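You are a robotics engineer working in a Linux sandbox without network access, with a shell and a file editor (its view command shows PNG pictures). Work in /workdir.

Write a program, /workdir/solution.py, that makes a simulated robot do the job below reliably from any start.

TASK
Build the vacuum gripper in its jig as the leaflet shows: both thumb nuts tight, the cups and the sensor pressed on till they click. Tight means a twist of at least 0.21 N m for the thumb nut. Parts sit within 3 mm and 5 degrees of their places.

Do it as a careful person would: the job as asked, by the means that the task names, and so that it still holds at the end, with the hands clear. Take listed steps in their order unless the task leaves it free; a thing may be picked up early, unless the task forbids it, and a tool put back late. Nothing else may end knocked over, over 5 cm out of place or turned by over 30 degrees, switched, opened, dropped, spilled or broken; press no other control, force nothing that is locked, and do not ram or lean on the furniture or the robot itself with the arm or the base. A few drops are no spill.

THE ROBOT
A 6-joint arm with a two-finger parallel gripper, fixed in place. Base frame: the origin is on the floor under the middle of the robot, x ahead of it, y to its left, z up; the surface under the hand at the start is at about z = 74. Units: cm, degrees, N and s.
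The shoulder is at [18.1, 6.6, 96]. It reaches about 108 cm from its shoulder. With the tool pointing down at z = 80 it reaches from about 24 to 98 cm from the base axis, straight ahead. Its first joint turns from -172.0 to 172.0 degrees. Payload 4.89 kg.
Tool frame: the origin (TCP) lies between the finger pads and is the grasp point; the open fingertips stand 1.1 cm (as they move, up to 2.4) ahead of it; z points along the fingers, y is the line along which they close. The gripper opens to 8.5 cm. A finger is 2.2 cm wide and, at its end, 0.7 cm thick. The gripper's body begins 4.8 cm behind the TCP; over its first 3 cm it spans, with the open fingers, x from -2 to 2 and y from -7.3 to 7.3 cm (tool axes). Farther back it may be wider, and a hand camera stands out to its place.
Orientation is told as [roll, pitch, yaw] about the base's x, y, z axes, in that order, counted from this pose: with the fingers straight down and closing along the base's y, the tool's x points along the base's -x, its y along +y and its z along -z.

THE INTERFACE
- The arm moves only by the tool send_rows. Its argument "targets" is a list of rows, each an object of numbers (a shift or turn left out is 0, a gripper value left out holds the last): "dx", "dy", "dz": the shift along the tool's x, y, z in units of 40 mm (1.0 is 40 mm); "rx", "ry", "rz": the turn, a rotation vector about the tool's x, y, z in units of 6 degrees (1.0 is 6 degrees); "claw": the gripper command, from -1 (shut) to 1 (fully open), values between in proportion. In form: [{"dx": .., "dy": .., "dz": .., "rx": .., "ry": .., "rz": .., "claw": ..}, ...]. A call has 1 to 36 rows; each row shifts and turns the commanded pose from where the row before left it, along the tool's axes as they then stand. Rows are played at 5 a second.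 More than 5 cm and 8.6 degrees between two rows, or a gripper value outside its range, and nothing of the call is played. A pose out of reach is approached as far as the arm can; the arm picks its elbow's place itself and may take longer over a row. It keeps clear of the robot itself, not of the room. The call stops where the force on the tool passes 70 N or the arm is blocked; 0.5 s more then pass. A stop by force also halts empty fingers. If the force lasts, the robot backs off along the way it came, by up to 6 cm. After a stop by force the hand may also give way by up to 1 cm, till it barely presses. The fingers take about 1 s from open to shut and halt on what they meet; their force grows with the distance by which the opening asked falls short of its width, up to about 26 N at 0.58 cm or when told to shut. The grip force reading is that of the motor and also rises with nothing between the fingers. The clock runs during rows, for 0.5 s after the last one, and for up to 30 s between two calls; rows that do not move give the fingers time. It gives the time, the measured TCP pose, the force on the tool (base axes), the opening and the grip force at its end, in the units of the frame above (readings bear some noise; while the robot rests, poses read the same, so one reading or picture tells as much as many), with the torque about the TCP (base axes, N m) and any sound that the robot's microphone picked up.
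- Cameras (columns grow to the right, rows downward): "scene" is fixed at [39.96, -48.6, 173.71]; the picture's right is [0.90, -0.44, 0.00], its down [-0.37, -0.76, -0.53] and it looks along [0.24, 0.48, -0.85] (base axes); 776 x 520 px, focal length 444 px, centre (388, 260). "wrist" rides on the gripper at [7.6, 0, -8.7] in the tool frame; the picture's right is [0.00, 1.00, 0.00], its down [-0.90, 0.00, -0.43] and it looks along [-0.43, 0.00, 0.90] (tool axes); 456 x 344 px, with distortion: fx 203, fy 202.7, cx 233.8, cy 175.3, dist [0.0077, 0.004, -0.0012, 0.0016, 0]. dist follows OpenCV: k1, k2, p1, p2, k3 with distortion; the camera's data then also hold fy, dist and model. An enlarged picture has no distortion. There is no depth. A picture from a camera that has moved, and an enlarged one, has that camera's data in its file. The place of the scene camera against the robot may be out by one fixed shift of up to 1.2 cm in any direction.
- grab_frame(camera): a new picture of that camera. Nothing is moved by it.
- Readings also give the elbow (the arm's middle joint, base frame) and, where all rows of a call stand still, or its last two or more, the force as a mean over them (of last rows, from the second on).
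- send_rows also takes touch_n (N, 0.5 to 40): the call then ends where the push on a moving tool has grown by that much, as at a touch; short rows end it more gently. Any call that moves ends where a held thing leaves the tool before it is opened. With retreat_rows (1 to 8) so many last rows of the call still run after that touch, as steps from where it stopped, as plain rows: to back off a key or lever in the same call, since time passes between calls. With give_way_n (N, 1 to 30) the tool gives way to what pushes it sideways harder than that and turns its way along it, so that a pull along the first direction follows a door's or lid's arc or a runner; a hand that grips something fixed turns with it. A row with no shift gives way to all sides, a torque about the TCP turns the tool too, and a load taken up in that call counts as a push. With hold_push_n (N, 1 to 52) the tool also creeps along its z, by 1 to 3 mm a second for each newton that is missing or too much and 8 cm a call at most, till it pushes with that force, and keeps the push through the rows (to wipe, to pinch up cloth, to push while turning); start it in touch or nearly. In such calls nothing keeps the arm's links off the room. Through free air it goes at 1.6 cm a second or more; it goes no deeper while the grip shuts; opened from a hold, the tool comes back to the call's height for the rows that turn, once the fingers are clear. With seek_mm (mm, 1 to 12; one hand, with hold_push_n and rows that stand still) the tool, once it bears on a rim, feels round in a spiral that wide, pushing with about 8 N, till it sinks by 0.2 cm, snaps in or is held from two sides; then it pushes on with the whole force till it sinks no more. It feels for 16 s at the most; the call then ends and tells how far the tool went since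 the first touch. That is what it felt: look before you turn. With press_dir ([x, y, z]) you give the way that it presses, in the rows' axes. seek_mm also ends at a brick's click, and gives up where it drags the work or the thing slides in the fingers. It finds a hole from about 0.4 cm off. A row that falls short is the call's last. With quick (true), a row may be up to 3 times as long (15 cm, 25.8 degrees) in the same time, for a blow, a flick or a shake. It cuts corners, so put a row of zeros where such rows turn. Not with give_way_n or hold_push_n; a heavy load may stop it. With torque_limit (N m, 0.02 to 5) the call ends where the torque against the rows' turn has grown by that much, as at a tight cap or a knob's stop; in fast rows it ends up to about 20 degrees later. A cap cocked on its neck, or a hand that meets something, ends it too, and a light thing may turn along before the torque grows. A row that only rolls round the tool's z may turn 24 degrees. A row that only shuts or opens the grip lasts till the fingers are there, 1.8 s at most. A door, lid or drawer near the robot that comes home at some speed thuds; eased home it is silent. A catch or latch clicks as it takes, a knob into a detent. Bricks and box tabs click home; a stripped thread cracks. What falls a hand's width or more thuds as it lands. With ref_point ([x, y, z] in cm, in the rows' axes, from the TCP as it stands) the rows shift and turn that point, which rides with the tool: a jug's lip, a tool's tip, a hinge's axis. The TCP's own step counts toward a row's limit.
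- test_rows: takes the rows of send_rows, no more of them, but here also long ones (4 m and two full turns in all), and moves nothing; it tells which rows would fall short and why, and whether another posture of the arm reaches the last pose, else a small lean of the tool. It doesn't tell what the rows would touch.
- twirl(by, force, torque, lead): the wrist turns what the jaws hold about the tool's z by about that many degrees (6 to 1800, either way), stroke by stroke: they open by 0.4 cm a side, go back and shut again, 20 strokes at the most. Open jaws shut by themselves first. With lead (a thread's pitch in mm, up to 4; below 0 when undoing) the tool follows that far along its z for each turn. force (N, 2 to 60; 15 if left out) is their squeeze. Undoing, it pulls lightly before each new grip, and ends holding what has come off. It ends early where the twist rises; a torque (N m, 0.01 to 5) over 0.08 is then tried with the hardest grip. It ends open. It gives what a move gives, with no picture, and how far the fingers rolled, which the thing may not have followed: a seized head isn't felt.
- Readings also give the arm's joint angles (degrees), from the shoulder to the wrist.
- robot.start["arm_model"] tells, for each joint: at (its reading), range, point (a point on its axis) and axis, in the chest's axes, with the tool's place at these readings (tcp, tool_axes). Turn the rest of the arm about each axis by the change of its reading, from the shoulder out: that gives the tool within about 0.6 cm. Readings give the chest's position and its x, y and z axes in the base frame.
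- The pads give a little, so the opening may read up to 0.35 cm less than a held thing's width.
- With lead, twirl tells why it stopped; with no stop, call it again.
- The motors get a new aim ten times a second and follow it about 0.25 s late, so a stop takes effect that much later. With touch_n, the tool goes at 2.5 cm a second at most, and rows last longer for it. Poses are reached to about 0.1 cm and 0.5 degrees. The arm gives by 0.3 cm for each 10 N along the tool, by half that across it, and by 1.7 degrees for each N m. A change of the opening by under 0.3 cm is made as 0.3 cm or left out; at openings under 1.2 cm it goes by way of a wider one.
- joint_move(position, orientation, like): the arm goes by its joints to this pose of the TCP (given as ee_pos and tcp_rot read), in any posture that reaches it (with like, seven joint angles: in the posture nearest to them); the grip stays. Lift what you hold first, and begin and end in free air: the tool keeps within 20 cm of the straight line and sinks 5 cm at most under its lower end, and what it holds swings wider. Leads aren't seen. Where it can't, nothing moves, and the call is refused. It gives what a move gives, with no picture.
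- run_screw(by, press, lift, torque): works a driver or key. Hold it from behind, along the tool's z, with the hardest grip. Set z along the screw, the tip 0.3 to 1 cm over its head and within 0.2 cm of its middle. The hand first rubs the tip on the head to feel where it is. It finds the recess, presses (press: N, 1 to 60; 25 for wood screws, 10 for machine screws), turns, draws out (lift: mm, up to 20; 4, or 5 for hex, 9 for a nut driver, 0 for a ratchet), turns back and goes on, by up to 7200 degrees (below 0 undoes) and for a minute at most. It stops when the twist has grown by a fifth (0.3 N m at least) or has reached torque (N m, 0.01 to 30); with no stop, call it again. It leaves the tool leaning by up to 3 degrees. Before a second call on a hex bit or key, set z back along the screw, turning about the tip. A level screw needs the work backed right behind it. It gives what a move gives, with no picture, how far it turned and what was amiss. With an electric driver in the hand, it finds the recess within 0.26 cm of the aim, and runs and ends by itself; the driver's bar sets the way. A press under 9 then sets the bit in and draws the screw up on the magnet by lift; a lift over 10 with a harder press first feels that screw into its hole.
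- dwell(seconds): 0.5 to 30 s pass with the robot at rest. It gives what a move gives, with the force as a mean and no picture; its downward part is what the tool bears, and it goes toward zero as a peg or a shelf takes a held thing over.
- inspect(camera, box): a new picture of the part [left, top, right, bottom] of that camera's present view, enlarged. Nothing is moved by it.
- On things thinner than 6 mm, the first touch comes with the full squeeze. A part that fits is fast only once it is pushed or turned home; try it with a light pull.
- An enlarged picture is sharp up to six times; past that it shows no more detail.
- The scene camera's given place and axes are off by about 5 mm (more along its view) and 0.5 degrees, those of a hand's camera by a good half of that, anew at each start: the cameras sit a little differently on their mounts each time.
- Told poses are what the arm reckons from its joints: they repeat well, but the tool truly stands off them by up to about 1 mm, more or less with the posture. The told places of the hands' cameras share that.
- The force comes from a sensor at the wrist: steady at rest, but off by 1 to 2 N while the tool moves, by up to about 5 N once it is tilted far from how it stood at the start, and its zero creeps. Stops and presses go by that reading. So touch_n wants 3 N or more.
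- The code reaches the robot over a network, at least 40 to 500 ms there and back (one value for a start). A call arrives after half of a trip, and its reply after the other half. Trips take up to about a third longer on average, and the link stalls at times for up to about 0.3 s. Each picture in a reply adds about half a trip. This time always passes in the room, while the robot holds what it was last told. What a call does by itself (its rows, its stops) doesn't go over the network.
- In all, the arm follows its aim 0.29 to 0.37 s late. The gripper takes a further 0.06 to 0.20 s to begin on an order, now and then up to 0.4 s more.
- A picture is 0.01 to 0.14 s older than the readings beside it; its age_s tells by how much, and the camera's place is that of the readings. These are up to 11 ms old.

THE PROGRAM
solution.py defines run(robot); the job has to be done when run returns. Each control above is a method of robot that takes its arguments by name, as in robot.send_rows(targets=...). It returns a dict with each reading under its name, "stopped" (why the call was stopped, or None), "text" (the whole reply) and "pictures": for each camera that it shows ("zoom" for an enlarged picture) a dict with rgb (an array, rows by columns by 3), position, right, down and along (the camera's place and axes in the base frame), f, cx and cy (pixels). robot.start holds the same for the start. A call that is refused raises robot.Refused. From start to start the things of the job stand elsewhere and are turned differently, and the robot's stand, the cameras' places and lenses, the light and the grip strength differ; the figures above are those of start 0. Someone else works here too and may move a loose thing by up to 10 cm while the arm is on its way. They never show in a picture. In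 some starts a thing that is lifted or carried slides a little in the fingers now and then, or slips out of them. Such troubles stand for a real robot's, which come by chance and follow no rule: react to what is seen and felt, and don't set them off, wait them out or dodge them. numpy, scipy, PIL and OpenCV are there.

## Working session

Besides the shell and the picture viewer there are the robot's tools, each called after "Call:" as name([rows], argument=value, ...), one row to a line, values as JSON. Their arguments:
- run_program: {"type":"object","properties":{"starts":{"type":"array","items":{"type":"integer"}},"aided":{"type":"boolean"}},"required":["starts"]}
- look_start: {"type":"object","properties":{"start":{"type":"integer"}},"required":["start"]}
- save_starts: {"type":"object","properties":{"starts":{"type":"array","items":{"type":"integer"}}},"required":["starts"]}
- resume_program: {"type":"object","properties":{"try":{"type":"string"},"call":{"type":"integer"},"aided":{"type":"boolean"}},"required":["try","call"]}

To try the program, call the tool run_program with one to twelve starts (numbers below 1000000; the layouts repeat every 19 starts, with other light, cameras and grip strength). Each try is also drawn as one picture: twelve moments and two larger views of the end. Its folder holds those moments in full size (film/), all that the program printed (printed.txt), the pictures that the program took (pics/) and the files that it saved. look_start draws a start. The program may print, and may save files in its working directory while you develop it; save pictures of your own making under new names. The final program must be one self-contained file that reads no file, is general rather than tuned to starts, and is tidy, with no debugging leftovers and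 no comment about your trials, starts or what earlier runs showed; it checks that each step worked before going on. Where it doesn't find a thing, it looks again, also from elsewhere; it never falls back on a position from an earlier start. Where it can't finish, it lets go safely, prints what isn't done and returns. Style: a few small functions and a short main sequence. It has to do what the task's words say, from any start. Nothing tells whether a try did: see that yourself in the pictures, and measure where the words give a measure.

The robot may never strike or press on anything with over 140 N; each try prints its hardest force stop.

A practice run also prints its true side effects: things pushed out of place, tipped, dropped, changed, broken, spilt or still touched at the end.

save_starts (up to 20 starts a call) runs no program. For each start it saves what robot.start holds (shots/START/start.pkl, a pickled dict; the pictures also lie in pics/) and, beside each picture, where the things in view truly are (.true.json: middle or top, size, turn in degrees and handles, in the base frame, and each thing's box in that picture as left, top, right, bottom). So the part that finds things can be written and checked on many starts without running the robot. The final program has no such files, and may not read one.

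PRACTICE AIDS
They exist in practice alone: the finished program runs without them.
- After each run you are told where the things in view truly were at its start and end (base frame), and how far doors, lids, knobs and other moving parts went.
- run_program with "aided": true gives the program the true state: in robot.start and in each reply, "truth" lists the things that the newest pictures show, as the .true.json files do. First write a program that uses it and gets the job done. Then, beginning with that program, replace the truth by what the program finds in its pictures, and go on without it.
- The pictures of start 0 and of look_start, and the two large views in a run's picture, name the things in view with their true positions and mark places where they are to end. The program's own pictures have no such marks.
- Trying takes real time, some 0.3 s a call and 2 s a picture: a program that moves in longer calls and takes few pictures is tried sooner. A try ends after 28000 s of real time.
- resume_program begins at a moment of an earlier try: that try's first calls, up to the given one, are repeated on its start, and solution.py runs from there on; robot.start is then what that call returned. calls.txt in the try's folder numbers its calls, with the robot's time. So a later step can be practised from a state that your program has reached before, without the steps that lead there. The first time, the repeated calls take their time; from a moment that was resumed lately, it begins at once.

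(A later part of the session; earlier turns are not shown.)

```bash
cd /workdir && cat dev/p2_vision.py dev/p3_find.py
```

```text
# ---------------------------------------------------------------- measuring in pictures

def camera_pose(picture):
    pose = shift(*picture['position'])
    pose[:3, :3] = Rotation.from_matrix(np.c_[picture['right'], picture['down'], picture['along']]).as_matrix()
    return pose


def hidden(eye, points, things, margin=0):
    """Which points have one of the things between them and the eye."""
    steps = points[:, None] + (eye - points)[:, None] * np.geomspace(.004, .75, 48)[:, None]
    blocked = np.zeros(steps.shape[:2], bool)
    for thing in things:
        corners = thing.corners
        near = ((steps > corners.min(0) - .2) & (steps < corners.max(0) + .2)).all(-1)
        blocked[near] |= thing.distance(steps[near]) < margin
    return blocked.any(1)


class Camera:
    def __init__(self, pose, f, centre, size):
        self.pose, self.f, self.centre, self.size = pose, f, centre, np.array(size)

    @property
    def eye(self):
        return self.pose[:3, 3]

    def project(self, points):
        q = apply(inv(self.pose), points)
        return q[..., :2] / q[..., 2:].clip(.1) * self.f + self.centre

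    def on_level(self, pixels, z):
        """Where the pixels' lines of sight meet a level plane."""
        rays = ((pixels - self.centre) / self.f) @ self.pose[:3, :2].T + self.pose[:3, 2]
        return self.eye + rays * (z - self.eye[2]) / rays[..., 2:].clip(max=-.1)

    def inside(self, pixels, margin=3):
        return ((pixels > margin) & (pixels < self.size - margin - 1)).all(-1)

    def scale(self, thing):
        """Pixels to the cm at the thing."""
        return self.f / norm(thing.middle - self.eye)

    def silhouette(self, things, grow=0):
        mask = np.zeros(self.size[::-1], np.uint8)
        for thing in things:
            for hull in thing.shape.hulls:
                hull = apply(thing.pose, hull)
                hull = hull[(hull - self.eye) @ self.pose[:3, 2] > .5]
                if len(hull):
                    pixels = cv2.convexHull(np.round(self.project(hull) * 8).astype(np.int32))
                    cv2.fillConvexPoly(mask, pixels, 1, shift=3)
        return cv2.dilate(mask, np.ones((2 * grow + 1,) * 2)) > 0


class View(Camera):
    """An undistorted picture, and the hand that shows in it; told is the camera's pose before its correction."""

    def __init__(self, picture, told, correction, hand):
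        self.told, self.hand = told, hand
        self.image = cv2.GaussianBlur(picture['rgb'].astype(np.float32), (0, 0), .8)
        centre = np.array([picture['cx'], picture['cy']]) - .5
        super().__init__(self.told @ correction, picture['f'], centre, self.image.shape[1::-1])

    def colours(self, pixels):
        pixels = pixels.astype(np.float32)
        return cv2.remap(self.image, pixels[..., 0], pixels[..., 1], cv2.INTER_CUBIC, borderMode=cv2.BORDER_REPLICATE)

    def outline(self, thing, others):
        """The thing's visible edge points, their pixels and their normals in the picture."""
        spacing = np.clip(8 / self.scale(thing), .1, .4)
        points, tangents = thing.shape.edges(apply(inv(thing.pose), self.eye), spacing)
        points, ahead = apply(thing.pose, points), apply(thing.pose, points + .01 * tangents)
        keep = self.inside(self.project(points))
        keep[keep] = ~hidden(self.eye, points[keep], [thing], -.012)
        keep[keep] = ~hidden(self.eye, points[keep], [self.hand], .08) & ~hidden(self.eye, points[keep], others, -.012)
        pixels = self.project(points[keep])
        along = self.project(ahead[keep]) - pixels
        return points[keep], pixels, np.c_[-along[:, 1], along[:, 0]] / norm(along, axis=1)[:, None].clip(1e-9)

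    def contrast(self, pixels, normals, reach):
        """The colour gradient across each edge point, in half pixels from -reach to reach."""
        steps = np.arange(-reach - .5, reach + .6, .5)
        across = pixels[:, None] + normals[:, None] * steps[:, None]
        profile = sum(self.colours(across + side * normals[:, None, ::-1] * [-1, 1]) for side in (-1, 0, 1)) / 3
        return norm(profile[:, 2:] - profile[:, :-2], axis=2)

    def offsets(self, pixels, normals, reach):
        """How many pixels the nearest strong edge is off along each normal, and a weight for it."""
        g = self.contrast(pixels, normals, reach + .5)
        steps = np.arange(-reach, reach + .1, .5)
        before, at, after = g[:, :-2], g[:, 1:-1], g[:, 2:]
        score = np.sqrt(at) * (at > before) * (at >= after) * np.exp(-(steps / reach) ** 2)
        best = np.arange(len(g)), score.argmax(1)
        before, at, after = before[best], at[best], after[best]
        fine = .25 * np.clip((before - after) / (before - 2 * at + after - 1e-6), -1, 1)
        return steps[best[1]] + fine, np.clip((at - 1.5) / 6, 0, 1) * (score[best] > 0)


def edge_equations(view, thing, others, reach):
    """Weighted equations for a small motion (shift, turn about its middle) of the thing, and for one of the camera."""
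    points, pixels, normals = view.outline(thing, others)
    if not len(points):
        return np.zeros((0, 6)), np.zeros((0, 6)), np.zeros(0), np.zeros(0)
    q = apply(inv(view.pose), points)
    scale = view.f / q[:, 2].mean()
    reach = max(2, round(reach * scale))
    offsets, weights = view.offsets(pixels, normals, reach)
    slope = np.c_[normals, -(normals * q[:, :2]).sum(1) / q[:, 2]] * view.f / q[:, 2:]
    world = slope @ view.pose[:3, :3].T
    own = np.c_[world, np.radians(np.cross(points - thing.middle, world))]
    return own / scale, -np.c_[slope, np.radians(np.cross(q, slope))] / scale, offsets / scale, weights


def all_equations(views, thing, others, reach):
    return map(np.concatenate, zip(*[edge_equations(view, thing, others, reach) for view in views]))


def solve(rows, offsets, weights, tolerance, moved, spread):
    """A robust least-squares step; spread tells how far each unknown is expected to move in all."""
    step = np.zeros(rows.shape[1])
    for _ in range(6):
        w = weights / (1 + ((offsets - rows @ step) / tolerance) ** 2) / (4 * tolerance) ** 2
        step = np.linalg.solve(rows.T @ (rows * w[:, None]) + np.diag(spread ** -2.0),
                               rows.T @ (w * offsets) - moved / spread ** 2)
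    return step


def nudge(thing, step):
    middle = thing.middle
    thing.pose = shift(*(middle + step[:3])) @ turn(*step[3:]) @ shift(*-middle) @ thing.pose


def fit(views, thing, spread, others=(), reach=.3, axes=np.eye(4)):
    """Moves the thing till its edges lie on those of the pictures; returns the share of them that do.

    spread is the expected error of its shift and turn about the given axes."""
    basis, moved = np.kron(np.eye(2), axes[:3, :3]), np.zeros(6)
    for span in np.geomspace(reach, .04, 6):
        rows, _, offsets, weights = all_equations(views, thing, others, span)
        step = solve(rows @ basis, offsets, weights, span / 4, moved, np.array(spread, float))
        nudge(thing, basis @ step)
        moved += step
    return support(views, thing, others)


def fit_again(views, thing, moves, spread, others=(), reach=.3, axes=np.eye(4)):
    """Fits the thing; unless it fits well, does so also after each of the moves and keeps a clearly better fit."""
    guesses = [copy.copy(thing) for _ in moves]
    first = best = fit(views, thing, spread, others, reach, axes)
    for guess, move in zip(guesses if first < .88 else (), moves):
        nudge(guess, np.kron(np.eye(2), axes[:3, :3]) @ move)
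        share = fit(views, guess, spread, others, reach, axes)
        if share > max(best, first + .08):
            thing.pose, best = guess.pose, share
    return best


def shifts(direction, distances):
    return [np.r_[np.multiply(direction, distance), 0, 0, 0] for distance in distances]


def support(views, thing, others=()):
    _, _, offsets, weights = all_equations(views, thing, others, .12)
    limit = max(.04, 1.2 / min(view.scale(thing) for view in views))
    return float((weights * (abs(offsets) < limit)).sum() / max(len(offsets), 20))


# ---------------------------------------------------------------- finding things in pictures

# Each paint's ranges of log(red / green), log(blue / green) and log(green / the table's green).
PAINTS = dict(table=(-9, -.33, -.42, -.02, -9, 9), violet=(-.42, .3, .5, 9, -9, 9), navy=(-9, -.42, .35, 9, -9, 9),
              sky=(-1.2, -.28, .1, .55, -.9, 9), grey=(-.3, .25, -.25, .25, -.55, 9), red=(.6, 9, -.45, .6, -9, 9),
              black=(-.45, .3, -.3, .3, -9, -.35), orange=(.38, 1.3, -9, -.4, -9, 9),
              yellow=(-.2, .35, -9, -.5, -9, 9), brass=(-9, .4, -9, -.45, -9, 9))
PAINT_OF = dict(keeper='red', manifold='navy', beam='grey', flange='grey', gasket='black', sensor='orange',
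                cup='sky', stem='brass', ejector='yellow', filter='grey', nut='black')
# For each fixture and part that is built in, the parts that cannot be told from it by their paint.
LOOKS_LIKE = dict(jig='flange filter beam', nest='manifold', racks='gasket filter nut', rests='filter nut',
                  flange='filter beam nut', gasket='nut', manifold='cup', ejector='filter stem', filter='beam',
                  stem='sensor', bright_spots='filter beam sensor stem')
UNKNOWN = .4


def paints(view):
    """A mask for each paint."""
    logs = np.log(view.image.clip(0) + 3)
    red, blue, light = logs[..., 0] - logs[..., 1], logs[..., 2] - logs[..., 1], logs[..., 1]
    green = (red < -.4) & (blue > -.5) & (blue < .05)
    if green.any():
        blue, light = blue - np.median(blue[green]) - .2, light - np.median(light[green])
    masks = {name: (red > a) & (red < b) & (blue > c) & (blue < d) & (light > e) & (light < f)
             for name, (a, b, c, d, e, f) in PAINTS.items()}
    masks['mirror'] = masks['table'] & (light < -.6)
    return masks


def paint_mask(masks, kind):
    """Where a part of the kind may show: the sensor has a steel body, and a nut's gloss mirrors the table."""
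    return masks[PAINT_OF[kind]] | masks[dict(sensor='grey', nut='mirror').get(kind, PAINT_OF[kind])]


def blobs(mask, least):
    """The patches of at least so many pixels, the largest first, each as its pixels."""
    count, labels, stats, _ = cv2.connectedComponentsWithStats(mask.astype(np.uint8))
    order = sorted(range(1, count), key=lambda i: -stats[i, cv2.CC_STAT_AREA])
    return [np.argwhere(labels == i)[:, ::-1] for i in order if stats[i, cv2.CC_STAT_AREA] >= least]


def match(view, mask, guesses, span, shown=None):
    """Slides each guess by up to span to where it, or its piece that is shown, covers the mask best; the best first."""
    middle, size = guesses[0].middle, guesses[0].shape.size
    scale = np.clip(14 / size[1], 2.5, 9)
    slide = int(span * scale) + 1
    half = int((.6 * norm(size) + size[2] / 2 + .5) * scale) + slide
    above = Camera(shift(*view.eye) @ turn(x=180), scale * (view.eye[2] - middle[2]), 0, (2 * half + 1,) * 2)
    above.centre = half - above.project(middle)
    pixels = view.project(above.on_level(np.dstack(np.indices(above.size)[::-1]), middle[2])).astype(np.float32)
    plan = cv2.remap(mask.astype(np.float32), pixels[..., 0], pixels[..., 1], cv2.INTER_LINEAR, borderValue=UNKNOWN)
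    for guess in guesses:
        shadow = above.silhouette([Thing(shown or guess.kind, guess.pose)])
        inside = shadow[slide:-slide, slide:-slide].astype(np.float32)
        border = cv2.dilate(inside, np.ones((5, 5))) - inside
        scores = cv2.matchTemplate(plan, inside / (inside.sum() + 1) - border / (border.sum() + 1), cv2.TM_CCORR)
        _, guess.merit, _, (column, row) = cv2.minMaxLoc(scores)
        guess.pose = shift((column - slide) / scale, (slide - row) / scale) @ guess.pose
    return sorted(guesses, key=lambda guess: -guess.merit)


def postures(kind):
    """The ways that a part may rest: for each a list of its turns, and how much less likely it is than upright."""
    if is_round(kind):
        lying = [turn(z=yaw) @ turn(y=dict(stem=95, cup=88).get(kind, 90)) for yaw in range(0, 360, 15)]
        return [([np.eye(4)], 0), (lying, .1)] + [([turn(x=180)], .08)] * (kind in ('cup', 'nut', 'sensor'))
    rolls = (0, -33, 33, 90) if kind == 'keeper' else (0,)
    step = 3 if is_long(kind) else 5
    return [([turn(z=yaw) @ turn(x=roll) for yaw in range(0, 180, step)], .1 * bool(roll)) for roll in rolls]


def lift_onto(view, thing, solids):
    """Slides the thing up its line of sight till it is no longer sunk in what stands there."""
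    ray = view.eye - thing.middle
    if clearance(thing, solids, .1) < -min(thing.shape.size[2] / 8, .2):
        while clearance(thing, solids, .1) < -.02:
            thing.pose = shift(*(ray * .1 / ray[2])) @ thing.pose


def level_seen(view, pixel, level, solids):
    """The height at which the pixel's line of sight first meets one of the solids, or else the table."""
    points = line(view.eye, view.on_level(pixel, level), .1)
    met = np.any([thing.distance(points) < 0 for thing in solids], axis=0)
    return points[met, 2].max(initial=level)


def fit_propped(views, part, level, others):
    """Tries whether a part that fits badly lies aslant or on something; returns by how much it then fits better."""
    sight, before = views[0].eye - part.middle, support(views, part, others)
    angles = (0,) if is_round(part.kind) else (0, -15, 15, -35, 35)
    tilts = {(0, 0, 0, *part.pose[:3, axis] * angle * (1, .6)[axis]) for axis in (0, 1) for angle in angles}
    lifts = shifts(sight / sight[2], np.arange(level - part.wires[:, 2].min(), 7, 1.2 if is_round(part.kind) else 2))
    guess, spread = copy.copy(part), [.5, .5, 1, 10, 10, 5]
    if before < .75 and sum(len(view.outline(part, others)[0]) for view in views) > 40:
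        fit_again(views, guess, [lift + turned for lift in lifts for turned in tilts], spread, others, .5)
        after = fit(views, guess, spread, others)
        if after > max(.6, before + .12) and guess.wires[:, 2].min() > level - .5:
            part.pose = guess.pose
            return after - before
    return 0


def covers(view, part, pixels):
    """Which of the pixels the part accounts for."""
    return view.silhouette([part], int(.25 * view.scale(part)) + 1)[pixels[:, 1], pixels[:, 0]]


def identify(view, mask, kind, ways, pixels, level, fixed):
    """The part of this kind, resting in one of the ways, that explains a patch best."""
    size, solids = SHAPES[kind].size, [thing for thing in fixed if thing.kind != 'leaflet']
    top = level_seen(view, pixels.mean(0), level, solids)
    best = Thing(kind, np.eye(4))
    levels = [level] + [z for z in (top, top + 5)[:2 - is_round(kind)] if top > level + 1.5 and z < view.eye[2] - 10]
    pieces = (kind, 'sensor_cap') if kind == 'sensor' and top > level else (kind,)
    for z, (turns, doubt), shown in itertools.product(levels, ways, pieces):
        patch = view.on_level(pixels, z + min(size) / 2)
        spot, span = np.r_[patch.mean(0)[:2], z], np.clip(np.ptp(patch, axis=0).max() / 2, size[0] / 3 + 1.5, 11)
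        parts = match(view, mask, [resting(kind, rotation, spot) for rotation in turns], span, shown)
        for part in parts[:6 if is_round(kind) else 1]:
            if part.merit > max(.4, best.merit - 1 + doubt):
                lift_onto(view, part, solids)
                part.merit += fit([view], part, [.3, .3, .01, .01, .01, 6], fixed, .4) - doubt
                part.merit -= .3 * (1 - covers(view, part, pixels).mean())
                best = max(best, part, key=lambda part: part.merit)
    if best.merit > .6 and not is_round(kind):
        best.merit += fit_propped([view], best, level, fixed)
    elif best.merit > .75 and tilt(best.pose) > 40 and best.wires[:, 2].min() > level + 1:
        best.merit += fit_propped([view], best, level, fixed)
        lift_onto(view, best, solids)
    return best


def camouflage(view, kind, fixed, grow, beyond):
    """Where a part of the kind could not be told from the hand or from what is fixed there, the jig first."""
    jig, *rest = fixed
    for thing in (jig, Thing('nest', jig.pose), *rest, Thing('bright_spots', jig.pose), view.hand):
        if thing.kind in (kind, 'leaflet', 'hand') or kind in LOOKS_LIKE.get(thing.kind, ''):
            beyond = beyond | view.silhouette([thing], grow)
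        elif thing.kind != 'bright_spots':
            beyond = beyond & ~view.silhouette([thing])
    return beyond


def detect(view, level, fixed, kinds):
    """What may be loose parts of these kinds in a picture; level is the table's height, fixed all else on it."""
    masks, scale = paints(view), view.f / (view.eye[2] - level)
    grow, table = int(.25 * scale) + 1, np.zeros(view.size[::-1], np.uint8)
    patches = blobs(masks['table'], 1000)
    if patches:
        cv2.fillConvexPoly(table, cv2.convexHull(np.vstack(patches).astype(np.int32)), 1)
    found, bare = [], ~view.silhouette(fixed)
    searches = [(kind, masks[paint], postures(kind)) for kind, paint in PAINT_OF.items() if kind in kinds]
    if kinds == {'sensor'}:  # on its head it shows no paint; nothing else that is grey lies loose by now
        searches.append(('sensor', masks['grey'] & ~view.silhouette(fixed, grow), postures('sensor')[-1:]))
    for kind, paint, ways in searches:
        unknown = camouflage(view, kind, fixed, grow, table == 0)
        unknown |= view.silhouette([part for part in found if part.kind != 'stem'], grow)
        mask = np.where(unknown, UNKNOWN, paint | paint_mask(masks, kind) & bare)
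        least = (.12 if kind in ('sensor', 'nut') else .25) * min(SHAPES[kind].size[:2].prod(), 30) * scale ** 2
        for pixels in blobs(paint & ~unknown, least):
            while len(pixels) > least:
                part = identify(view, mask, kind, ways, pixels, level, fixed)
                left = pixels[~covers(view, part, pixels)]
                if part.merit < 1.05 or len(pixels) - len(left) < least:
                    break
                part.merit += min(scale, 25) / 100
                found.append(part)
                pixels, mask[view.silhouette([part], grow)] = left, UNKNOWN
    return found


def are_rivals(part, other):
    """Whether two findings fill the same space. A flat part may well lie on a round one."""
    if is_round(part.kind) != is_round(other.kind) and min(part.merit, other.merit) > 1.5:
        return False
    same_place = other.distance(part.middle) < .4 or norm(other.middle - part.middle) < 1
    return same_place or clearance(part, [other], .1) < -.1


def merge(known, found):
    """Of rival findings, keeps the best seen."""
    kept = []
    for part in sorted(known + found, key=lambda part: -part.merit):
        if not any(are_rivals(part, other) for other in kept):
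            kept.append(part)
    return kept


def is_gone(view, part):
    """Whether the picture shows bare table where the part was."""
    if not view.inside(view.project(part.middle)):
        return False
    shadow, masks = view.silhouette([part]), paints(view)
    paint = masks[PAINT_OF[part.kind]][view.silhouette([part], int(.3 * view.scale(part)) + 1)]
    return (masks['table'] & ~masks['mirror'])[shadow].mean() > .55 and paint.sum() < .3 * shadow.sum()


def shows_paint(view, part, others):
    """How well the part's paint fills its top and sides in the picture."""
    sides = [at_levels(rim(solid, .3), line(*solid[2:4], .2)) for solid in part.shape.solids]
    points = apply(part.pose, np.vstack(sides))
    points = points + (part.middle - points) * .12
    points = points[view.inside(view.project(points))]
    points = points[~hidden(view.eye, points, [view.hand, *others])]
    columns, rows = view.project(points).astype(int).T
    return paint_mask(paints(view), part.kind)[rows, columns].sum() / (len(points) + 1)


def is_upside_down(view, cartridge):
    """A cartridge's two dark O-rings lie near its foot."""
    eye = apply(inv(cartridge.pose), view.eye)
    angles = np.arctan2(eye[1], eye[0]) + np.linspace(-.7, .7, 9)
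    levels = np.arange(.3, 1.45, .04)
    dips = []
    for z in (levels, 3.1 - levels):
        points = apply(cartridge.pose, at_levels(.6 * np.c_[np.cos(angles), np.sin(angles)], z))
        green = np.median(view.colours(view.project(points).reshape(len(z), -1, 2))[..., 1], axis=1)
        dips.append(1 - green.min() / np.median(green))
    return dips[1] > max(.25, 2 * dips[0])


def find_jig(view, level):
    masks = paints(view)
    for pixels in blobs(cv2.morphologyEx(masks['violet'].astype(np.uint8), cv2.MORPH_CLOSE, np.ones((3, 3))), 300)[:3]:
        spot = view.on_level(pixels.mean(0), level + 2) - [0, 0, 2]
        jig = match(view, ~masks['table'], [resting('jig', turn(z=yaw), spot) for yaw in range(45, 136, 3)], 3)[0]
        if fit([view], jig, [1, 1, .01, .01, .01, 3], reach=.5) > .6:
            return jig


def offsets_alone(view, jig, others):
    """How far the jig's edge points are off in one view, found by fitting the whole jig to that view alone."""
    nest = match(view, paints(view)['violet'], [Thing('nest', jig.pose)], 3)[0]
    alone = Thing('jig', nest.pose)
    fit([view], alone, [1, 1, .8, .01, .01, 2], others, .6)
    motion = np.r_[alone.middle - jig.middle, rotvec(alone.pose @ inv(jig.pose))]
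    return edge_equations(view, jig, others, .1)[0] @ motion


def fit_camera(views, jig, others, correction):
    """Fits the jig's pose and the camera's true seat on its mount to several views; returns the correction."""
    spread, moved = np.array([3, 3, 1, .001, .001, 10, .3, .3, .3, .5, .5, .5]), np.zeros(12)
    for span in (1, *np.geomspace(.4, .05, 9)):
        own, camera, offsets, weights = all_equations(views, jig, others, span)
        if not moved.any():
            offsets = np.concatenate([offsets_alone(view, jig, others) for view in views])
        step = solve(np.c_[own, camera], offsets, weights, span / 4, moved, spread)
        nudge(jig, step[:6])
        correction = correction @ shift(*step[6:9]) @ turn(*step[9:])
        moved += step
        for view in views:
            view.pose = view.told @ correction
    return correction


def find_leaflet(views, jig):
    """The leaflet leans back behind the jig; its outline is sought against the table, without its print."""
    blanks = [copy.copy(view) for view in views]
    for view in blanks:
        view.image = cv2.GaussianBlur(np.dstack([paints(view)['table'].astype(np.float32) * 50] * 3), (0, 0), 1)
    guesses = [Thing('leaflet', jig.pose @ shift(x, y) @ turn(z=-90) @ turn(y=-61))
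               for x in (-10, -5, 0, 5, 10) for y in (-16, -21)]
    return max(guesses, key=lambda guess: fit(blanks, guess, [4, 4, .01, .01, .01, 8], reach=4))
```

```bash
cd /workdir && cat dev/p4_arm.py
```

```text
# ---------------------------------------------------------------- the arm

SHOULDER = np.array([6, 0, 96])
REACH = 81.2  # from the shoulder to the forearm's end, with the elbow a little bent


class Setback(Exception):
    """Something went wrong; it may be tried again."""


class Defeat(Exception):
    """The job cannot be finished."""


def bearing(point):
    return np.degrees(np.arctan2(point[1], point[0] - SHOULDER[0]))


def outward(angle, point):
    """The turn that leans downward fingers away from the robot."""
    return turn(z=bearing(point)) @ turn(y=-angle) @ turn(z=-bearing(point))


def lean_and_yaw(pose):
    """The hand's lean as a rotation vector, and its yaw as the last joint can take it."""
    lean = -rotvec(righting(pose @ DOWN))
    ahead = bearing(wrist_joints(pose)[-1])
    return np.r_[lean, ahead + wrap(heading(turn(*-lean) @ pose @ DOWN) - ahead)]


def side_yaw(pose):
    """The nearer of the two yaws at which the fingers close across the jig."""
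    return np.copysign(90, lean_and_yaw(pose)[3])


def wrist_joints(pose):
    """The middles of the wrist's three housings, from the hand back to the forearm."""
    last = pose[:3, 3] - 24.2 * pose[:3, 2]
    azimuth = np.radians(bearing(last)) - np.arcsin(13.3 / max(norm((last - SHOULDER)[:2]), 13.3))
    side = np.array([-np.sin(azimuth), np.cos(azimuth), 0])
    link = np.cross(side, pose[:3, 2])
    middle = last + 10 * link / norm(link)
    return np.array([last, middle, middle - 13.3 * side])


def in_reach(pose, limit=REACH):
    forearm_end = wrist_joints(pose)[-1]
    return 18 < norm(forearm_end - SHOULDER) < limit and abs(lean_and_yaw(pose)[3] - bearing(forearm_end)) < 150


def raised(pose, z):
    """The pose at another height, drawn in toward the robot if it has to be."""
    pose = shift(z=z - pose[2, 3]) @ pose
    while norm(wrist_joints(pose)[-1] - SHOULDER) > REACH:
        pose = shift(*apply(turn(z=bearing(pose[:3, 3])), [-.5, 0, 0])) @ pose
    return pose


def between(start, goal, step):
    """Poses along the straight way, both ends included."""
    a, b = (np.r_[pose[:3, 3], lean_and_yaw(pose)] for pose in (start, goal))
    count = int(max(norm((b - a)[:3]) / step, (norm((b - a)[3:6]) + abs((b - a)[6])) / 8)) + 1
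    return [shift(*v[:3]) @ turn(*v[3:6]) @ turn(z=v[6]) @ DOWN for v in np.linspace(a, b, count + 1)]


def row(start, goal):
    change = inv(start) @ goal
    return dict(zip(('dx', 'dy', 'dz', 'rx', 'ry', 'rz'), map(float, np.r_[change[:3, 3] / 4, rotvec(change) / 6])))


def claw(opening):
    return dict(claw=float(np.clip(2 * opening / WIDE - 1, -1, 1)))


class Arm:
    """The robot's controls in terms of poses.

    load is the part in the fingers, posed in the tool frame; span is the opening with which they took it."""

    def __init__(self, robot):
        self.robot, self.load, self.span, self.sounds = robot, None, WIDE, []
        self.read(robot.start)
        exact = self.pose.copy()
        exact[:3, :3] = Rotation.from_matrix(np.transpose(robot.start['arm_model']['tool_axes'])).as_matrix()
        self.lens = robot.start['pictures']['wrist']
        self.mount, self.correction = inv(exact) @ camera_pose(self.lens), np.eye(4)

    def read(self, reply):
        roll, pitch, yaw = reply['tcp_rot']
        self.pose = shift(*reply['ee_pos']) @ turn(z=yaw) @ turn(y=pitch) @ turn(x=roll) @ DOWN
        self.opening, self.force = reply['width'], np.array(reply['contact_force'])
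        self.sounds += [text for text in reply['text'].splitlines() if text.startswith('heard')]
        return reply

    @property
    def held(self):
        """The load as it stands in the room."""
        return Thing(self.load.kind, self.pose @ self.load.pose)

    def play(self, rows, **options):
        """Plays rows; True if they ran to their end. Only rows that feel their way are expected to stop."""
        for first in range(0, len(rows), 36):
            stopped = self.read(self.robot.send_rows(targets=rows[first:first + 36], **options))['stopped']
            lost = self.opening < .3 or 'left the tool' in str(stopped)
            if self.load and (lost or self.opening < self.span - .25):
                kind, self.load, self.span = self.load.kind, None if lost else self.load, self.opening
                raise Setback(f'the {kind} slipped')
            if stopped and not options:
                raise Setback(f'the arm was stopped: {stopped}')
            if stopped:
                return False
        return True

    def move(self, *poses, step=3.5, opening=None, **options):
        """Moves straight from pose to pose, with a pause at each corner."""
        rows = []
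        for start, goal in zip((self.pose, *poses), poses):
            way = between(start, goal, step)
            rows += [{}] * bool(rows) + [row(a, b) for a, b in zip(way, way[1:])]
        if opening:
            rows[0].update(claw(opening))
        return self.play(rows, **options)

    def rise(self, height, step=1.0, **options):
        return self.move(shift(z=height) @ self.pose, step=step, **options)

    def settle(self, goal):
        """Goes to a pose near by as exactly as the arm can."""
        for tolerance in (.04, .05, .06, .08, .1):
            if not self.move(goal, step=.5, touch_n=8):
                raise Setback('something is in the way')
            if norm((self.pose - goal)[:2, 3]) < tolerance and norm(rotvec(inv(goal) @ self.pose)) < 9 * tolerance:
                return

    def relax(self):
        """Takes the push off the tool."""
        if self.force[2] > 3:
            self.rise(.04 * self.force[2])

    def grip(self, opening):
        self.span = self.read(self.robot.send_rows(targets=[claw(opening)]))['width']

    def release(self):
        self.load = None
        self.grip(self.opening + 1.2)

    def picture(self, left=0, top=0, right=1, bottom=1):
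        """A part of the wrist camera's view, given in shares of its width and height."""
        height, width = self.lens['rgb'].shape[:2]
        box = [int(round(edge)) for edge in (left * width, top * height, right * width, bottom * height)]
        picture = self.robot.inspect(camera='wrist', box=box)['pictures']['zoom']
        return View(picture, self.pose @ self.mount, self.correction, hand_at(self.pose, self.opening))

    def look(self, points, margin):
        """An enlarged picture that takes in the points."""
        lens = self.lens
        q = apply(inv(self.pose @ self.mount @ self.correction), points)
        depth, size = q[:, 2:].clip(3), np.array(lens['rgb'].shape[1::-1])
        shares = (q[:, :2] / depth * lens['f'] + [lens['cx'], lens['cy']]) / size
        pad = margin * lens['f'] / depth / size
        low, high = (shares - pad).min(0).clip(0, 1), (shares + pad).max(0).clip(0, 1)
        span = max((high - low).max(), 1 / 6)
        low = ((low + high - span) / 2).clip(0, 1 - span)
        return self.picture(*low, *(low + span))
```

```bash
cd /workdir && cat dev/p5_table.py
```

```text
# ---------------------------------------------------------------- the table: what is where, and ways through it

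Grip = namedtuple('Grip', 'width tips')  # tips: how far above the part's foot the fingertips come
GRIPS = dict(flange=Grip(4.8, 1.2), gasket=Grip(4.8, -.5), manifold=Grip(4.8, .8), ejector=Grip(1.2, 2.05),
             filter=Grip(1.2, 2.05), beam=Grip(3.6, .15), stem=Grip(1.2, 1.5), keeper=Grip(2.8, -.3),
             nut=Grip(2.8, .3), cup=Grip(2.7, .9), sensor=Grip(1.8, 1.2))
Grasp = namedtuple('Grasp', 'score pose width opening final')  # final: the part can be built in with this grip
APPROACH, STROKE = 3.2, 3.0  # from how far the fingers come at a part; how far they rake one
CALIBRATION_VIEWS = (-90, 22, 0), (-60, 30, 15), (0, 24, -20), (90, 24, 20), (90, 32, 0), (90, 21, -10)


def grasp_options(part):
    """Ways to take a part as (cost, the hand's turn, the point between the fingertips, width, final).

    A part that lies or stands on its head is taken aslant, so that it can be turned by a right angle.
    Ways that cost 1 or more only serve to move the part to a better place."""
    (width, tips), slant, size = GRIPS[part.kind], tilt(part.pose), part.shape.size
    if is_round(part.kind) and 40 < slant < 140:
        toward_top = turn(z=heading(part.pose @ turn(y=-90)))
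        for pitch, flip in itertools.product((45, 40, 50, 0, 20, -20, -45), (0, 180)):
            point = apply(part.pose, [0, 0, max(size[2] / 2 + .2, 1.2)]) if pitch > 30 else part.middle
            rotation = toward_top @ turn(y=pitch) @ turn(z=flip) @ DOWN
            yield (0 if pitch > 30 else 1), rotation, point + rotation[:3, 2] * .6, width, False
        for pitch, flip, aside in itertools.product((0, 20, -20, 45, -45), (0, 180), (0, -.8, .8)):
            rotation = toward_top @ turn(z=90) @ turn(y=pitch) @ turn(z=flip) @ DOWN
            yield 1.3 + abs(aside) / 4, rotation, part.middle + apply(rotation, [aside, 0, .6]), size[2], False
        return
    yaws = range(-120, 121, 5) if is_round(part.kind) else heading(righting(part.pose) @ part.pose) + np.array([0, 180])
    pitches = (-45, 45, 0, -20, 20) if slant >= 140 else (0, -12, 12, -20, 20, -28, 28, -35, 35, -40, -45, 45)
    places = (0, -2.5, 2.5, -5, 5) if is_long(part.kind) else (0,) if is_round(part.kind) else (0, -1.5, 1.5)
    lying = inv(righting(part.pose)) if 6 < slant < 140 else np.eye(4)
    for yaw, pitch, lean, along in itertools.product(yaws, pitches, (0, 4, 8), places):
        corner = 1.1 * np.sin(np.radians(abs(pitch)))  # how much lower a slanting fingertip's corner comes
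        point = apply(part.pose, [along, 0, max(tips, corner - .5)])
        rotation = outward(lean, point) @ lying @ turn(z=yaw) @ turn(y=pitch) @ DOWN
        if slant >= 140:
            point = part.middle + rotation[:3, 2] * .5
        elif part.kind == 'nut':  # so low that slanting fingers must reach down beside it with their corners
            point = point + rotation[:3, 0] * rotation[2, 0]
        final = slant < 2.5 and not pitch and not lean
        cost = 0 if final or slant >= 140 and abs(pitch) == 45 else 1 + abs(pitch) / 60
        unevenness = width * abs(rotation[:3, 1] @ lying[:3, 2]) / size[2]
        yield cost + abs(wrap(yaw)) / 900 + abs(along) / 15 + lean / 16 + 2 * unevenness, rotation, point, width, final


def rakes(part, way, across, side):
    """Poses and openings with one fingertip just behind a round part, for pushing it along the way.

    The hand keeps about to the yaw across, and leans to the given side."""
    wires, runs = part.wires, np.arange(0, 4, .15)
    core = apply(part.pose, line([0, 0, .4], [0, 0, part.shape.size[2] - .4], .5))
    for yaw, pitch, aside in itertools.product((0, 30, -30, 90, -90), (0, 10, 20, 30, 40, 50), (0, 2, -2, 3, -3)):
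        rotation, opening = turn(z=across + yaw) @ turn(y=side * pitch) @ DOWN, max(2 * abs(aside) - .7, .1)
        for point, depth in itertools.product(sorted(core, key=lambda point: norm(point - part.middle)), (.25, -.1)):
            pose = tips_at(point + [0, 0, 1.1 * abs(rotation[2, 0]) - depth], rotation, opening) @ shift(y=aside)
            free = hand_at(pose, opening).distance(wires + runs[:, None, None] * way).min(1) > .3
            if free.any():
                yield shift(*-way * runs[free][0]) @ pose, opening


def gripped(part, pose):
    """The part in the tool frame once the pads have centred it and laid it flat between them."""
    load = Thing(part.kind, inv(pose) @ part.pose)
    if is_round(part.kind):
        axis = load.pose[:3, 2]
        spin = np.cross(axis, axis * [1, 0, 1])
    else:
        side = load.pose[:3, 1] * np.sign(load.pose[1, 1])
        spin = np.cross(side, [0, 1, 0]) * [side[1] > .97, 0, 1]
    nudge(load, np.r_[0, 0, 0, np.degrees(spin)])
    nudge(load, np.r_[0, -load.middle[1], 0, 0, 0, 0])
    return load


class Table:
    """The fixtures, the parts that are built in and those that lie loose, and the arm among them."""

    def __init__(self, arm):
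        self.arm, self.level, self.jig = arm, 74.0, None
        self.fixtures, self.loose, self.failed_grasps = [], [], []
        self.done, self.stack = 0, np.eye(4)  # how many steps are done, and the pose of what they have built

    def seat(self, step):
        """The pose that the step's part has when it is home."""
        return self.stack @ shift(step.x, 0, step.z)

    @property
    def fixed(self):
        return self.fixtures + [Thing(step.kind, self.seat(step)) for step in STEPS[:self.done]]

    def others(self, skip=None):
        return self.fixed + [part for part in self.loose if part is not skip]

    def room(self, pose, opening, skip=None):
        """The least gap that the hand, its load and the wrist would have, up to 2 cm; skip is a part to be taken."""
        things, load = self.others(skip), self.arm.load
        bodies = [hand_at(pose, opening)] + ([Thing(load.kind, pose @ load.pose)] if load and not skip else [])
        joints = wrist_joints(pose)
        return min(*(clearance(body, things) for body in bodies), joints[:, 2].min() - self.level - 7,
                   *(thing.nearest(joints, 8.5) - 6.5 for thing in things))

    def is_clear(self, path, opening, growth):
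        """Whether a path keeps its distance; near its ends it may be as tight as they are."""
        poses = [pose for a, b in zip(path, path[1:]) for pose in between(a, b, 1.5)]
        gone = np.r_[0, np.cumsum([norm((a - b)[:3, 3]) for a, b in zip(poses, poses[1:])])]
        first, last = self.room(path[0], opening), self.room(path[-1], opening)
        needed = np.minimum(first + (gone - 4).clip(0) * growth, last + (gone[-1] - gone - 4).clip(0) * growth) - .15
        return all(self.room(pose, opening) > min(gap, 1.8) for pose, gap in zip(poses[::-1], needed[::-1]))

    def ways(self, start, goal, lowest):
        """Paths: straight, over a bridge of growing height, and those that first back out along the fingers."""
        if min(start[2, 3], goal[2, 3]) > self.level + 9 or norm((start - goal)[:2, 3]) < 5:
            yield [start, goal]
        for out, back in ((0, 0), (6, 0), (0, 6), (6, 6)):
            a, b = start @ shift(z=-out), goal @ shift(z=-back)
            if (not out or in_reach(a)) and (not back or in_reach(b)):
                for z in np.arange(max(a[2, 3], b[2, 3], self.level + lowest), self.level + 42, 2):
                    yield [start, a, raised(a, z), raised(b, z), b, goal]

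    def travel(self, goal, opening=None, lowest=9):
        """Goes to a pose by the lowest way that is clear."""
        for growth, path in itertools.product((.33, .05), self.ways(self.arm.pose, goal, lowest)):
            if self.is_clear(path, opening or self.arm.opening, growth):
                return self.arm.move(*[b for a, b in zip(path, path[1:]) if not np.allclose(a, b)], opening=opening)
        raise Setback('there is no clear way')

    def back_off(self, height):
        """Raises the hand, straight up or back along its fingers, whichever is clearly freer."""
        arm = self.arm
        goals = raised(arm.pose, arm.pose[2, 3] + height), arm.pose @ shift(z=height / arm.pose[2, 2])
        up, back = (np.mean([min(self.room(pose, arm.opening), .5) for pose in between(arm.pose, goal, .7)])
                    for goal in goals)
        arm.move(goals[bool(back > up + .05 and in_reach(goals[1]))], step=1.2)

    def carry(self, goal):
        """Brings the load low over the table to the jig's side, and from there up and across to the goal."""
        arm = self.arm
        x, y, _ = apply(inv(self.stack), arm.held.middle)
        end = inv(self.stack) @ goal @ arm.load.pose
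        stops = [end[0, 3]] if abs(y) > 8 else [np.copysign(19, x), end[0, 3]] if abs(x) > 16 else []
        for stop in stops:
            for z in range(2, int(end[2, 3]), 2):
                aside = shift(*(np.array([stop, np.copysign(11, y), z]) - end[:3, 3]))
                pose = self.stack @ aside @ end @ inv(arm.load.pose)
                if in_reach(pose) and self.room(pose, arm.opening) > 1.8:
                    self.travel(pose, lowest=0)
                    break
        self.travel(goal, lowest=0)

    def face(self, target, distance, yaw=0, sight=15, pitch=0, opening=None):
        """Brings the wrist camera to about that distance from the target."""
        for back, lean, spin in itertools.product((0, 5, 12, 20), range(0, 45, 4), (yaw, bearing(target))):
            rotation = outward(lean, target) @ turn(z=spin) @ DOWN @ turn(y=pitch)
            eye = target - (distance + back) * (rotation @ turn(y=-sight))[:3, 2]
            pose = shift(*(eye - apply(rotation, self.arm.mount[:3, 3]))) @ rotation
            if in_reach(pose, 80) and self.room(pose, opening or self.arm.opening) > 1.9:
                return self.travel(pose, opening)
        raise Setback('there is no place to look from')

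    # ---- looking

    def locate_jig(self):
        self.arm.move(raised(self.arm.pose, self.level + 36), opening=WIDE)
        for x, y in ((72, 0), (66, -25), (66, 25), (85, 0), (55, 0)):
            self.face(np.array([x, y, self.level]), 48, sight=10)
            view = self.arm.picture()
            self.jig = find_jig(view, self.level)
            if self.jig:
                self.fixtures = [self.jig, Thing('racks', self.jig.pose), Thing('rests', self.jig.pose)]
                self.fixtures.append(find_leaflet([view], self.jig))
                return
        raise Defeat('the jig is not in sight')

    def survey(self, aside=0, distance=38):
        """Looks over the whole table; returns the pictures."""
        views = []
        for ahead, way in ((-16, 1), (13, -1)):
            for left in (-39, -13, 14, 41)[::way]:
                self.face(self.jig.pose[:3, 3] + [ahead + aside / 2, left + aside, 0], distance, sight=8, opening=WIDE)
                views.append(self.arm.picture(.18, 0, .84, .66))
        if not self.done:
            self.fixtures[-1] = find_leaflet(views[4:], self.jig)
        for view in views:
            self.update(view)
        return views

    def calibrate(self, survey):
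        """Finds how the camera sits on the hand and where exactly the jig is, and goes over the survey again."""
        arm, nest = self.arm, apply(self.jig.pose, [[x, y, 2] for x in (-8, 8) for y in (-5, 5)])
        for back in (0, 4, 8):
            views = []
            for yaw, distance, pitch in CALIBRATION_VIEWS:
                self.face(nest.mean(0), distance + back, yaw, 20, pitch)
                views.append(arm.look(nest, 2))
            arm.correction = fit_camera(views, self.jig, self.loose, arm.correction)
            if support(views, self.jig, self.loose) > .78 - back / 50:
                break
        else:
            raise Defeat('the jig cannot be measured')
        self.level, self.stack, self.loose = self.jig.pose[2, 3], self.jig.pose, []
        for thing in self.fixtures[1:3]:
            thing.pose = self.jig.pose
        for view in survey:
            view.pose = view.told @ arm.correction
            self.update(view)

    def update(self, view):
        still = [part for part in self.loose if not is_gone(view, part)]
        self.loose = merge(still, detect(view, self.level, self.fixed, {step.kind for step in STEPS[self.done:]}))

    def scan(self, spot, distance=30, yaw=0, pitch=0):
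        """Looks at a place and what is round it."""
        self.face(spot, distance, yaw, 10, pitch, WIDE)
        self.update(self.arm.picture(.15, 0, .87, .72))

    def scan_jig(self):
        """Looks on the jig and under what stands in it, from the front and from the back."""
        for pitch, x in itertools.product((30, -25), (-8, 8)):
            self.scan(apply(self.jig.pose, [x, 0, 2]), 26, 0, pitch)

    def unseen_share(self, part, yaw, pitch):
        """How much of a part the camera would miss if it faced it so."""
        eye = part.middle - 22 * (turn(z=yaw) @ DOWN @ turn(y=pitch - 15))[:3, 2]
        return hidden(eye, part.wires + [0, 0, .3], self.others(part)).mean()

    def examine(self, part, yaw=0):
        """Looks at a loose part from close by; returns it as it is found there, or None, and the picture."""
        yaw, pitch = min((yaw, 0), (0, 35), (0, -20), key=lambda side: max(self.unseen_share(part, *side), .3))
        self.face(part.middle, 21 + part.shape.size[0] / 2.5, yaw, pitch=pitch)
        view = self.arm.look(part.corners, 4)
        part.merit = 0 if is_round(part.kind) else .9 + fit([view], part, [.3, .3, .3, 2, 2, 2], self.others(part))
        if part.merit < 1.6:
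            self.loose.remove(part)
        self.update(view)
        for other in self.loose:
            if other.kind == part.kind and norm(other.middle - part.middle) < 2 + part.shape.size[0] / 8:
                return other, view
        self.scan(part.middle, 30, yaw - np.copysign(60, yaw))
        return None, view

    def sight_stack(self, view, count, spread, *hiding):
        """Fits the pose of the first so many parts, which have some play in the jig."""
        if count:
            stack = Thing('stack', self.stack, stack_shape(count))
            fit([view], stack, [spread, spread, .001, .001, .001, 5 * spread], [self.jig, *hiding], .15 + 1.6 * spread)
            self.stack = stack.pose

    def sight_whole(self):
        """Measures the jig and what is built in it against each other, in one picture from above."""
        stack = Thing('stack', self.stack, stack_shape(self.done))
        self.face(stack.middle, 32, side_yaw(self.arm.pose), 12)
        view = self.arm.look(np.vstack([self.jig.corners, stack.corners]), 1)
        fit([view], self.jig, [.15, .15, .001, .001, .001, .75], [stack])
        self.sight_stack(view, self.done, .2)

    # ---- taking and putting down

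    def clear_fingertips(self, pose, width, opening, part):
        """The grasp's pose, raised a little if the fingertips would meet what the part lies on; or None."""
        lift = max(0, self.level + .1 - hand_at(pose, width).wires[:, 2].min())
        while in_reach(shift(z=lift + 2) @ pose) and in_reach(shift(z=lift) @ pose):
            gap = min(self.room(shift(z=lift) @ pose, at, part) for at in (width, opening))
            if gap > .12:
                return shift(z=lift) @ pose
            lift += max(.14 - gap, .1)
            if lift > .7:
                break

    def plan_grasp(self, part, yaw=None, least=-9):
        """The grasp with the most room and the best view for its cost, or None."""
        best, options = None, sorted(grasp_options(part), key=lambda option: option[0])
        for (cost, rotation, point, width, final), (play, penalty) in itertools.product(options, ((1.3, 0), (.7, .35))):
            if 1.2 - cost - penalty <= least:
                continue
            pose = self.clear_fingertips(tips_at(point, rotation, width), width, width + play, part)
            if pose is None:
                continue
            way = [pose @ shift(z=-back) for back in (0, APPROACH / 2, APPROACH)]
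            gap, eye = min(self.room(at, width + play, part) for at in way), apply(way[-1], self.arm.mount[:3, 3])
            cost += .5 * any(thing.nearest(line(eye, part.middle, .4)[:-3], .4) < .4 for thing in self.others(part))
            cost += .7 * sum(norm((pose - old)[:3, 3]) < 1.5 and norm(rotvec(inv(old) @ pose)) < 25
                             for old in self.failed_grasps)
            cost += 0 if yaw is None else min(abs(lean_and_yaw(pose)[3] - yaw) / 60, .2)
            score = min(gap, 1.2) - cost - penalty
            if (gap > .12 and score > least and in_reach(way[-1])
                    and clearance(hand_at(pose, width + play), [part]) > .1):
                best, least = Grasp(score, pose, width, width + play, final), score
        return best

    def measure(self, views, part):
        """Fits a loose part to pictures from two sides; False if it does not fit them."""
        others = self.others(part)
        lying, propped = 40 < tilt(part.pose) < 140, part.wires[:, 2].min() > self.level + .15
        roll = 8 if lying or part.kind == 'keeper' else 3 * (propped or tilt(part.pose) % 180 > 1) + .01
        pitch = 8 if is_long(part.kind) else roll
        spread, axes = [.5, .5, .6 if pitch > 1 else .02, roll, pitch, 3], turn(z=heading(part.pose))
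        moves = shifts([1, 0, 0], np.linspace(-2.1, 2.1, 8)) if is_long(part.kind) else np.outer((-4, 4), np.eye(6)[5])
        fit_again(views, part, moves, spread, others, .5, axes)
        if not is_gone(views[1], part) and fit_propped(views, part, self.level, others):
            fit_again(views, part, moves, spread, others, .3, axes)
        if part.kind in ('ejector', 'filter') and is_upside_down(views[1], part):
            part.pose = part.pose @ shift(z=part.shape.size[2]) @ turn(x=180)
        unseen = len(views[1].outline(part, others)[0]) < 25
        return unseen or support(views[1:], part, others) > .4 and not is_gone(views[1], part)

    def approach(self, grasp):
        """Brings the open fingers over a loose part; the grasp counts as failed till it has held."""
        self.failed_grasps.append(grasp.pose)
        self.travel(grasp.pose @ shift(z=-APPROACH), grasp.opening)

    def size_up(self, part, view):
        """Measures a loose part in the view and in a second picture; returns the best grasp, or None."""
        grasp = self.plan_grasp(part)
        if grasp:
            self.approach(grasp)
        else:
            self.face(part.middle, 18, side_yaw(self.arm.pose), 30)
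        if not self.measure([view, self.arm.look(part.corners, 1)], part):
            self.loose.remove(part)
            raise Setback(f'the {part.kind} is not where it was')
        return self.plan_grasp(part, lean_and_yaw(self.failed_grasps.pop())[3] if grasp else None)

    def take(self, part, grasp):
        """Grips a loose part and lifts it."""
        arm = self.arm
        self.approach(grasp)
        arm.move(grasp.pose, step=1, touch_n=6)
        if norm((arm.pose - grasp.pose)[:3, 3]) > .4:
            raise Setback(f'the fingers met something at the {part.kind}')
        if part.shape.size[2] < 1 and -gripped(part, arm.pose).middle[2] + finger_tip(grasp.width) < .35:
            arm.rise(-1, step=.15, touch_n=3)  # a thin part only holds with the fingertips down on what it lies on
        arm.grip(0)
        self.loose.remove(part)
        if abs(arm.opening - grasp.width) > .5:
            arm.grip(grasp.opening)
            raise Setback(f'the fingers missed the {part.kind}')
        self.failed_grasps.pop()
        arm.load = gripped(part, arm.pose)
        rolls = [[0, 0, 0, roll, 0, 0] for roll in (-30, -15, 15, 30) if tilt(part.pose) > 6 and is_long(part.kind)]
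        spread = np.array([.08, .04, .03, .3, .3, .3]) * (1 if grasp.final else 4)
        self.sight_load(arm.look(arm.held.corners, .5), rolls, spread)
        self.back_off(2)

    def sight_load(self, view, moves, spread):
        """Fits the load's pose in the fingers; returns how well it fits."""
        held = self.arm.held
        share = fit_again([view], held, moves, spread, self.fixed, .2, self.arm.pose)
        self.arm.load.pose = inv(self.arm.pose) @ held.pose
        return share

    def follow_slide(self, view, farthest=2):
        """Finds the load again if it has slid along the fingers; returns how well it fits."""
        slides = shifts([0, 0, np.sign(farthest)], np.arange(.25, abs(farthest) + .1, .25))
        return self.sight_load(view, slides, [.05, .03, .12, .2, .6, .2])

    def is_leaning(self, part):
        """Whether it is the keeper with one long edge on the table; the fingers would tip it up."""
        return part.kind == 'keeper' and abs(part.pose[2, 1]) > .2 and part.middle[2] < self.level + 1.9

    def lay_flat(self, strip):
        """Pushes a leaning strip over with shut fingers."""
        side = strip.pose[:3, 2] * [1, 1, 0] / norm(strip.pose[:2, 2])
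        ways = (side, -side) if abs(strip.pose[2, 1]) > .95 else (side,)
        for lean, along, way, yaw in itertools.product((0, 8, 16), (0, -2, 2), ways, (0, 180)):
            point = np.r_[apply(strip.pose, [along, 0, .3])[:2], max(strip.corners[:, 2].max() - 1.3, self.level + .75)]
            pose = tips_at(point, outward(lean, point) @ turn(z=heading(strip.pose) + yaw) @ DOWN, 0)
            start, end = shift(*-3.4 * way) @ pose, shift(*.5 * way) @ pose
            if all(in_reach(at, 80) and self.room(at, 0, strip) > .15 for at in (start, pose, end)):
                self.travel(shift(z=APPROACH) @ start, .1)
                self.arm.move(start, end, step=.5, touch_n=8)
                return self.arm.rise(APPROACH)
        raise Setback(f'there is no room to lay the {strip.kind} flat')

    def plan_rake(self, part):
        """A clear stroke that pushes a round part away from the jig's middle line: start, end and opening."""
        across, side = heading(self.jig.pose) - 90, -np.copysign(1, apply(inv(self.jig.pose), part.middle)[1])
        for margin, angle in itertools.product((.3, .12), (0, 30, -30, 60, -60, 90, -90)):
            way = apply(turn(z=across + angle), [side, 0, 0])
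            slides = [shift(*way * far) for far in line(.7, STROKE, .7)]
            if all(clearance(Thing(part.kind, slide @ part.pose), self.others(part), .1) > -.25 for slide in slides):
                for start, opening in rakes(part, way, across, side):
                    path = [(start @ shift(z=-back), None) for back in line(0, APPROACH, .9)]
                    path += [(slide @ start, part) for slide in slides]
                    if all(in_reach(pose) and self.room(pose, opening, skip) > margin for pose, skip in path):
                        return start, slides[-1] @ start, opening
        raise Setback(f'there is no room to get at the {part.kind}')

    def rake_out(self, part):
        start, end, opening = self.plan_rake(part)
        self.travel(start @ shift(z=-APPROACH), opening)
        self.arm.move(start, end, step=.4, touch_n=8)
        self.back_off(APPROACH)

    def plan_rest(self):
        """Where the hand has to go to put its load on free table, nearer to upright if it can be, and easy to take."""
        held, pose, width = self.arm.held, self.arm.pose, self.arm.opening
        upright = righting(held.pose)
        over = [turn(*pose[:3, 1] * angle) for angle in (-90, 90)] if tilt(held.pose) > 140 else []
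        spots = [self.jig.pose[:3, 3] + [x, y, 0] for x in (-13, -18, -23) for y in range(-40, 41, 4)]
        spots.sort(key=lambda spot: norm(spot - held.middle) + 3 * max(0, norm((spot - SHOULDER)[:2]) - 72))
        for space, swing, spot in itertools.product((2.0, 1.2, .7), (upright, *over, np.eye(4)), spots):
            rotation = shift(*-(swing @ held.pose)[:3, 3]) @ swing @ held.pose
            most_drop = .35 if is_round(held.kind) and swing is upright else max(.7, 1.9 - space)
            for spin in (0, 45, -45, 90, -90, 135, -135, 180):
                part = resting(held.kind, turn(z=spin) @ rotation, spot)
                goal = part.pose @ inv(self.arm.load.pose)
                drop = self.level + .05 - hand_at(goal, width).wires[:, 2].min()
                if drop > most_drop or tilt(goal @ DOWN) > 56:
                    break
                if (part.corners[:, 0].min() > self.jig.pose[0, 3] - 28 and in_reach(goal, 78)
                        and clearance(part, self.others(), 4) > 1.7 * space
                        and self.room(goal, width + 1.2) > space - .1
                        and (space < 1 or not is_round(held.kind) or self.plan_grasp(part, least=.5))):
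                    return shift(z=max(drop, 0)) @ goal
        raise Setback(f'there is no room to put the {held.kind} down')

    def put_down(self):
        """Leaves the load on free table and draws the hand back."""
        arm, goal = self.arm, self.plan_rest()
        self.travel(shift(z=2) @ goal)
        arm.move(shift(z=-.15) @ goal, step=.3, touch_n=4)
        part = arm.held
        arm.relax()
        arm.release()
        self.loose.append(part)
        part.merit = 1.7
        arm.move(arm.pose @ shift(z=-APPROACH), step=1.5)
```

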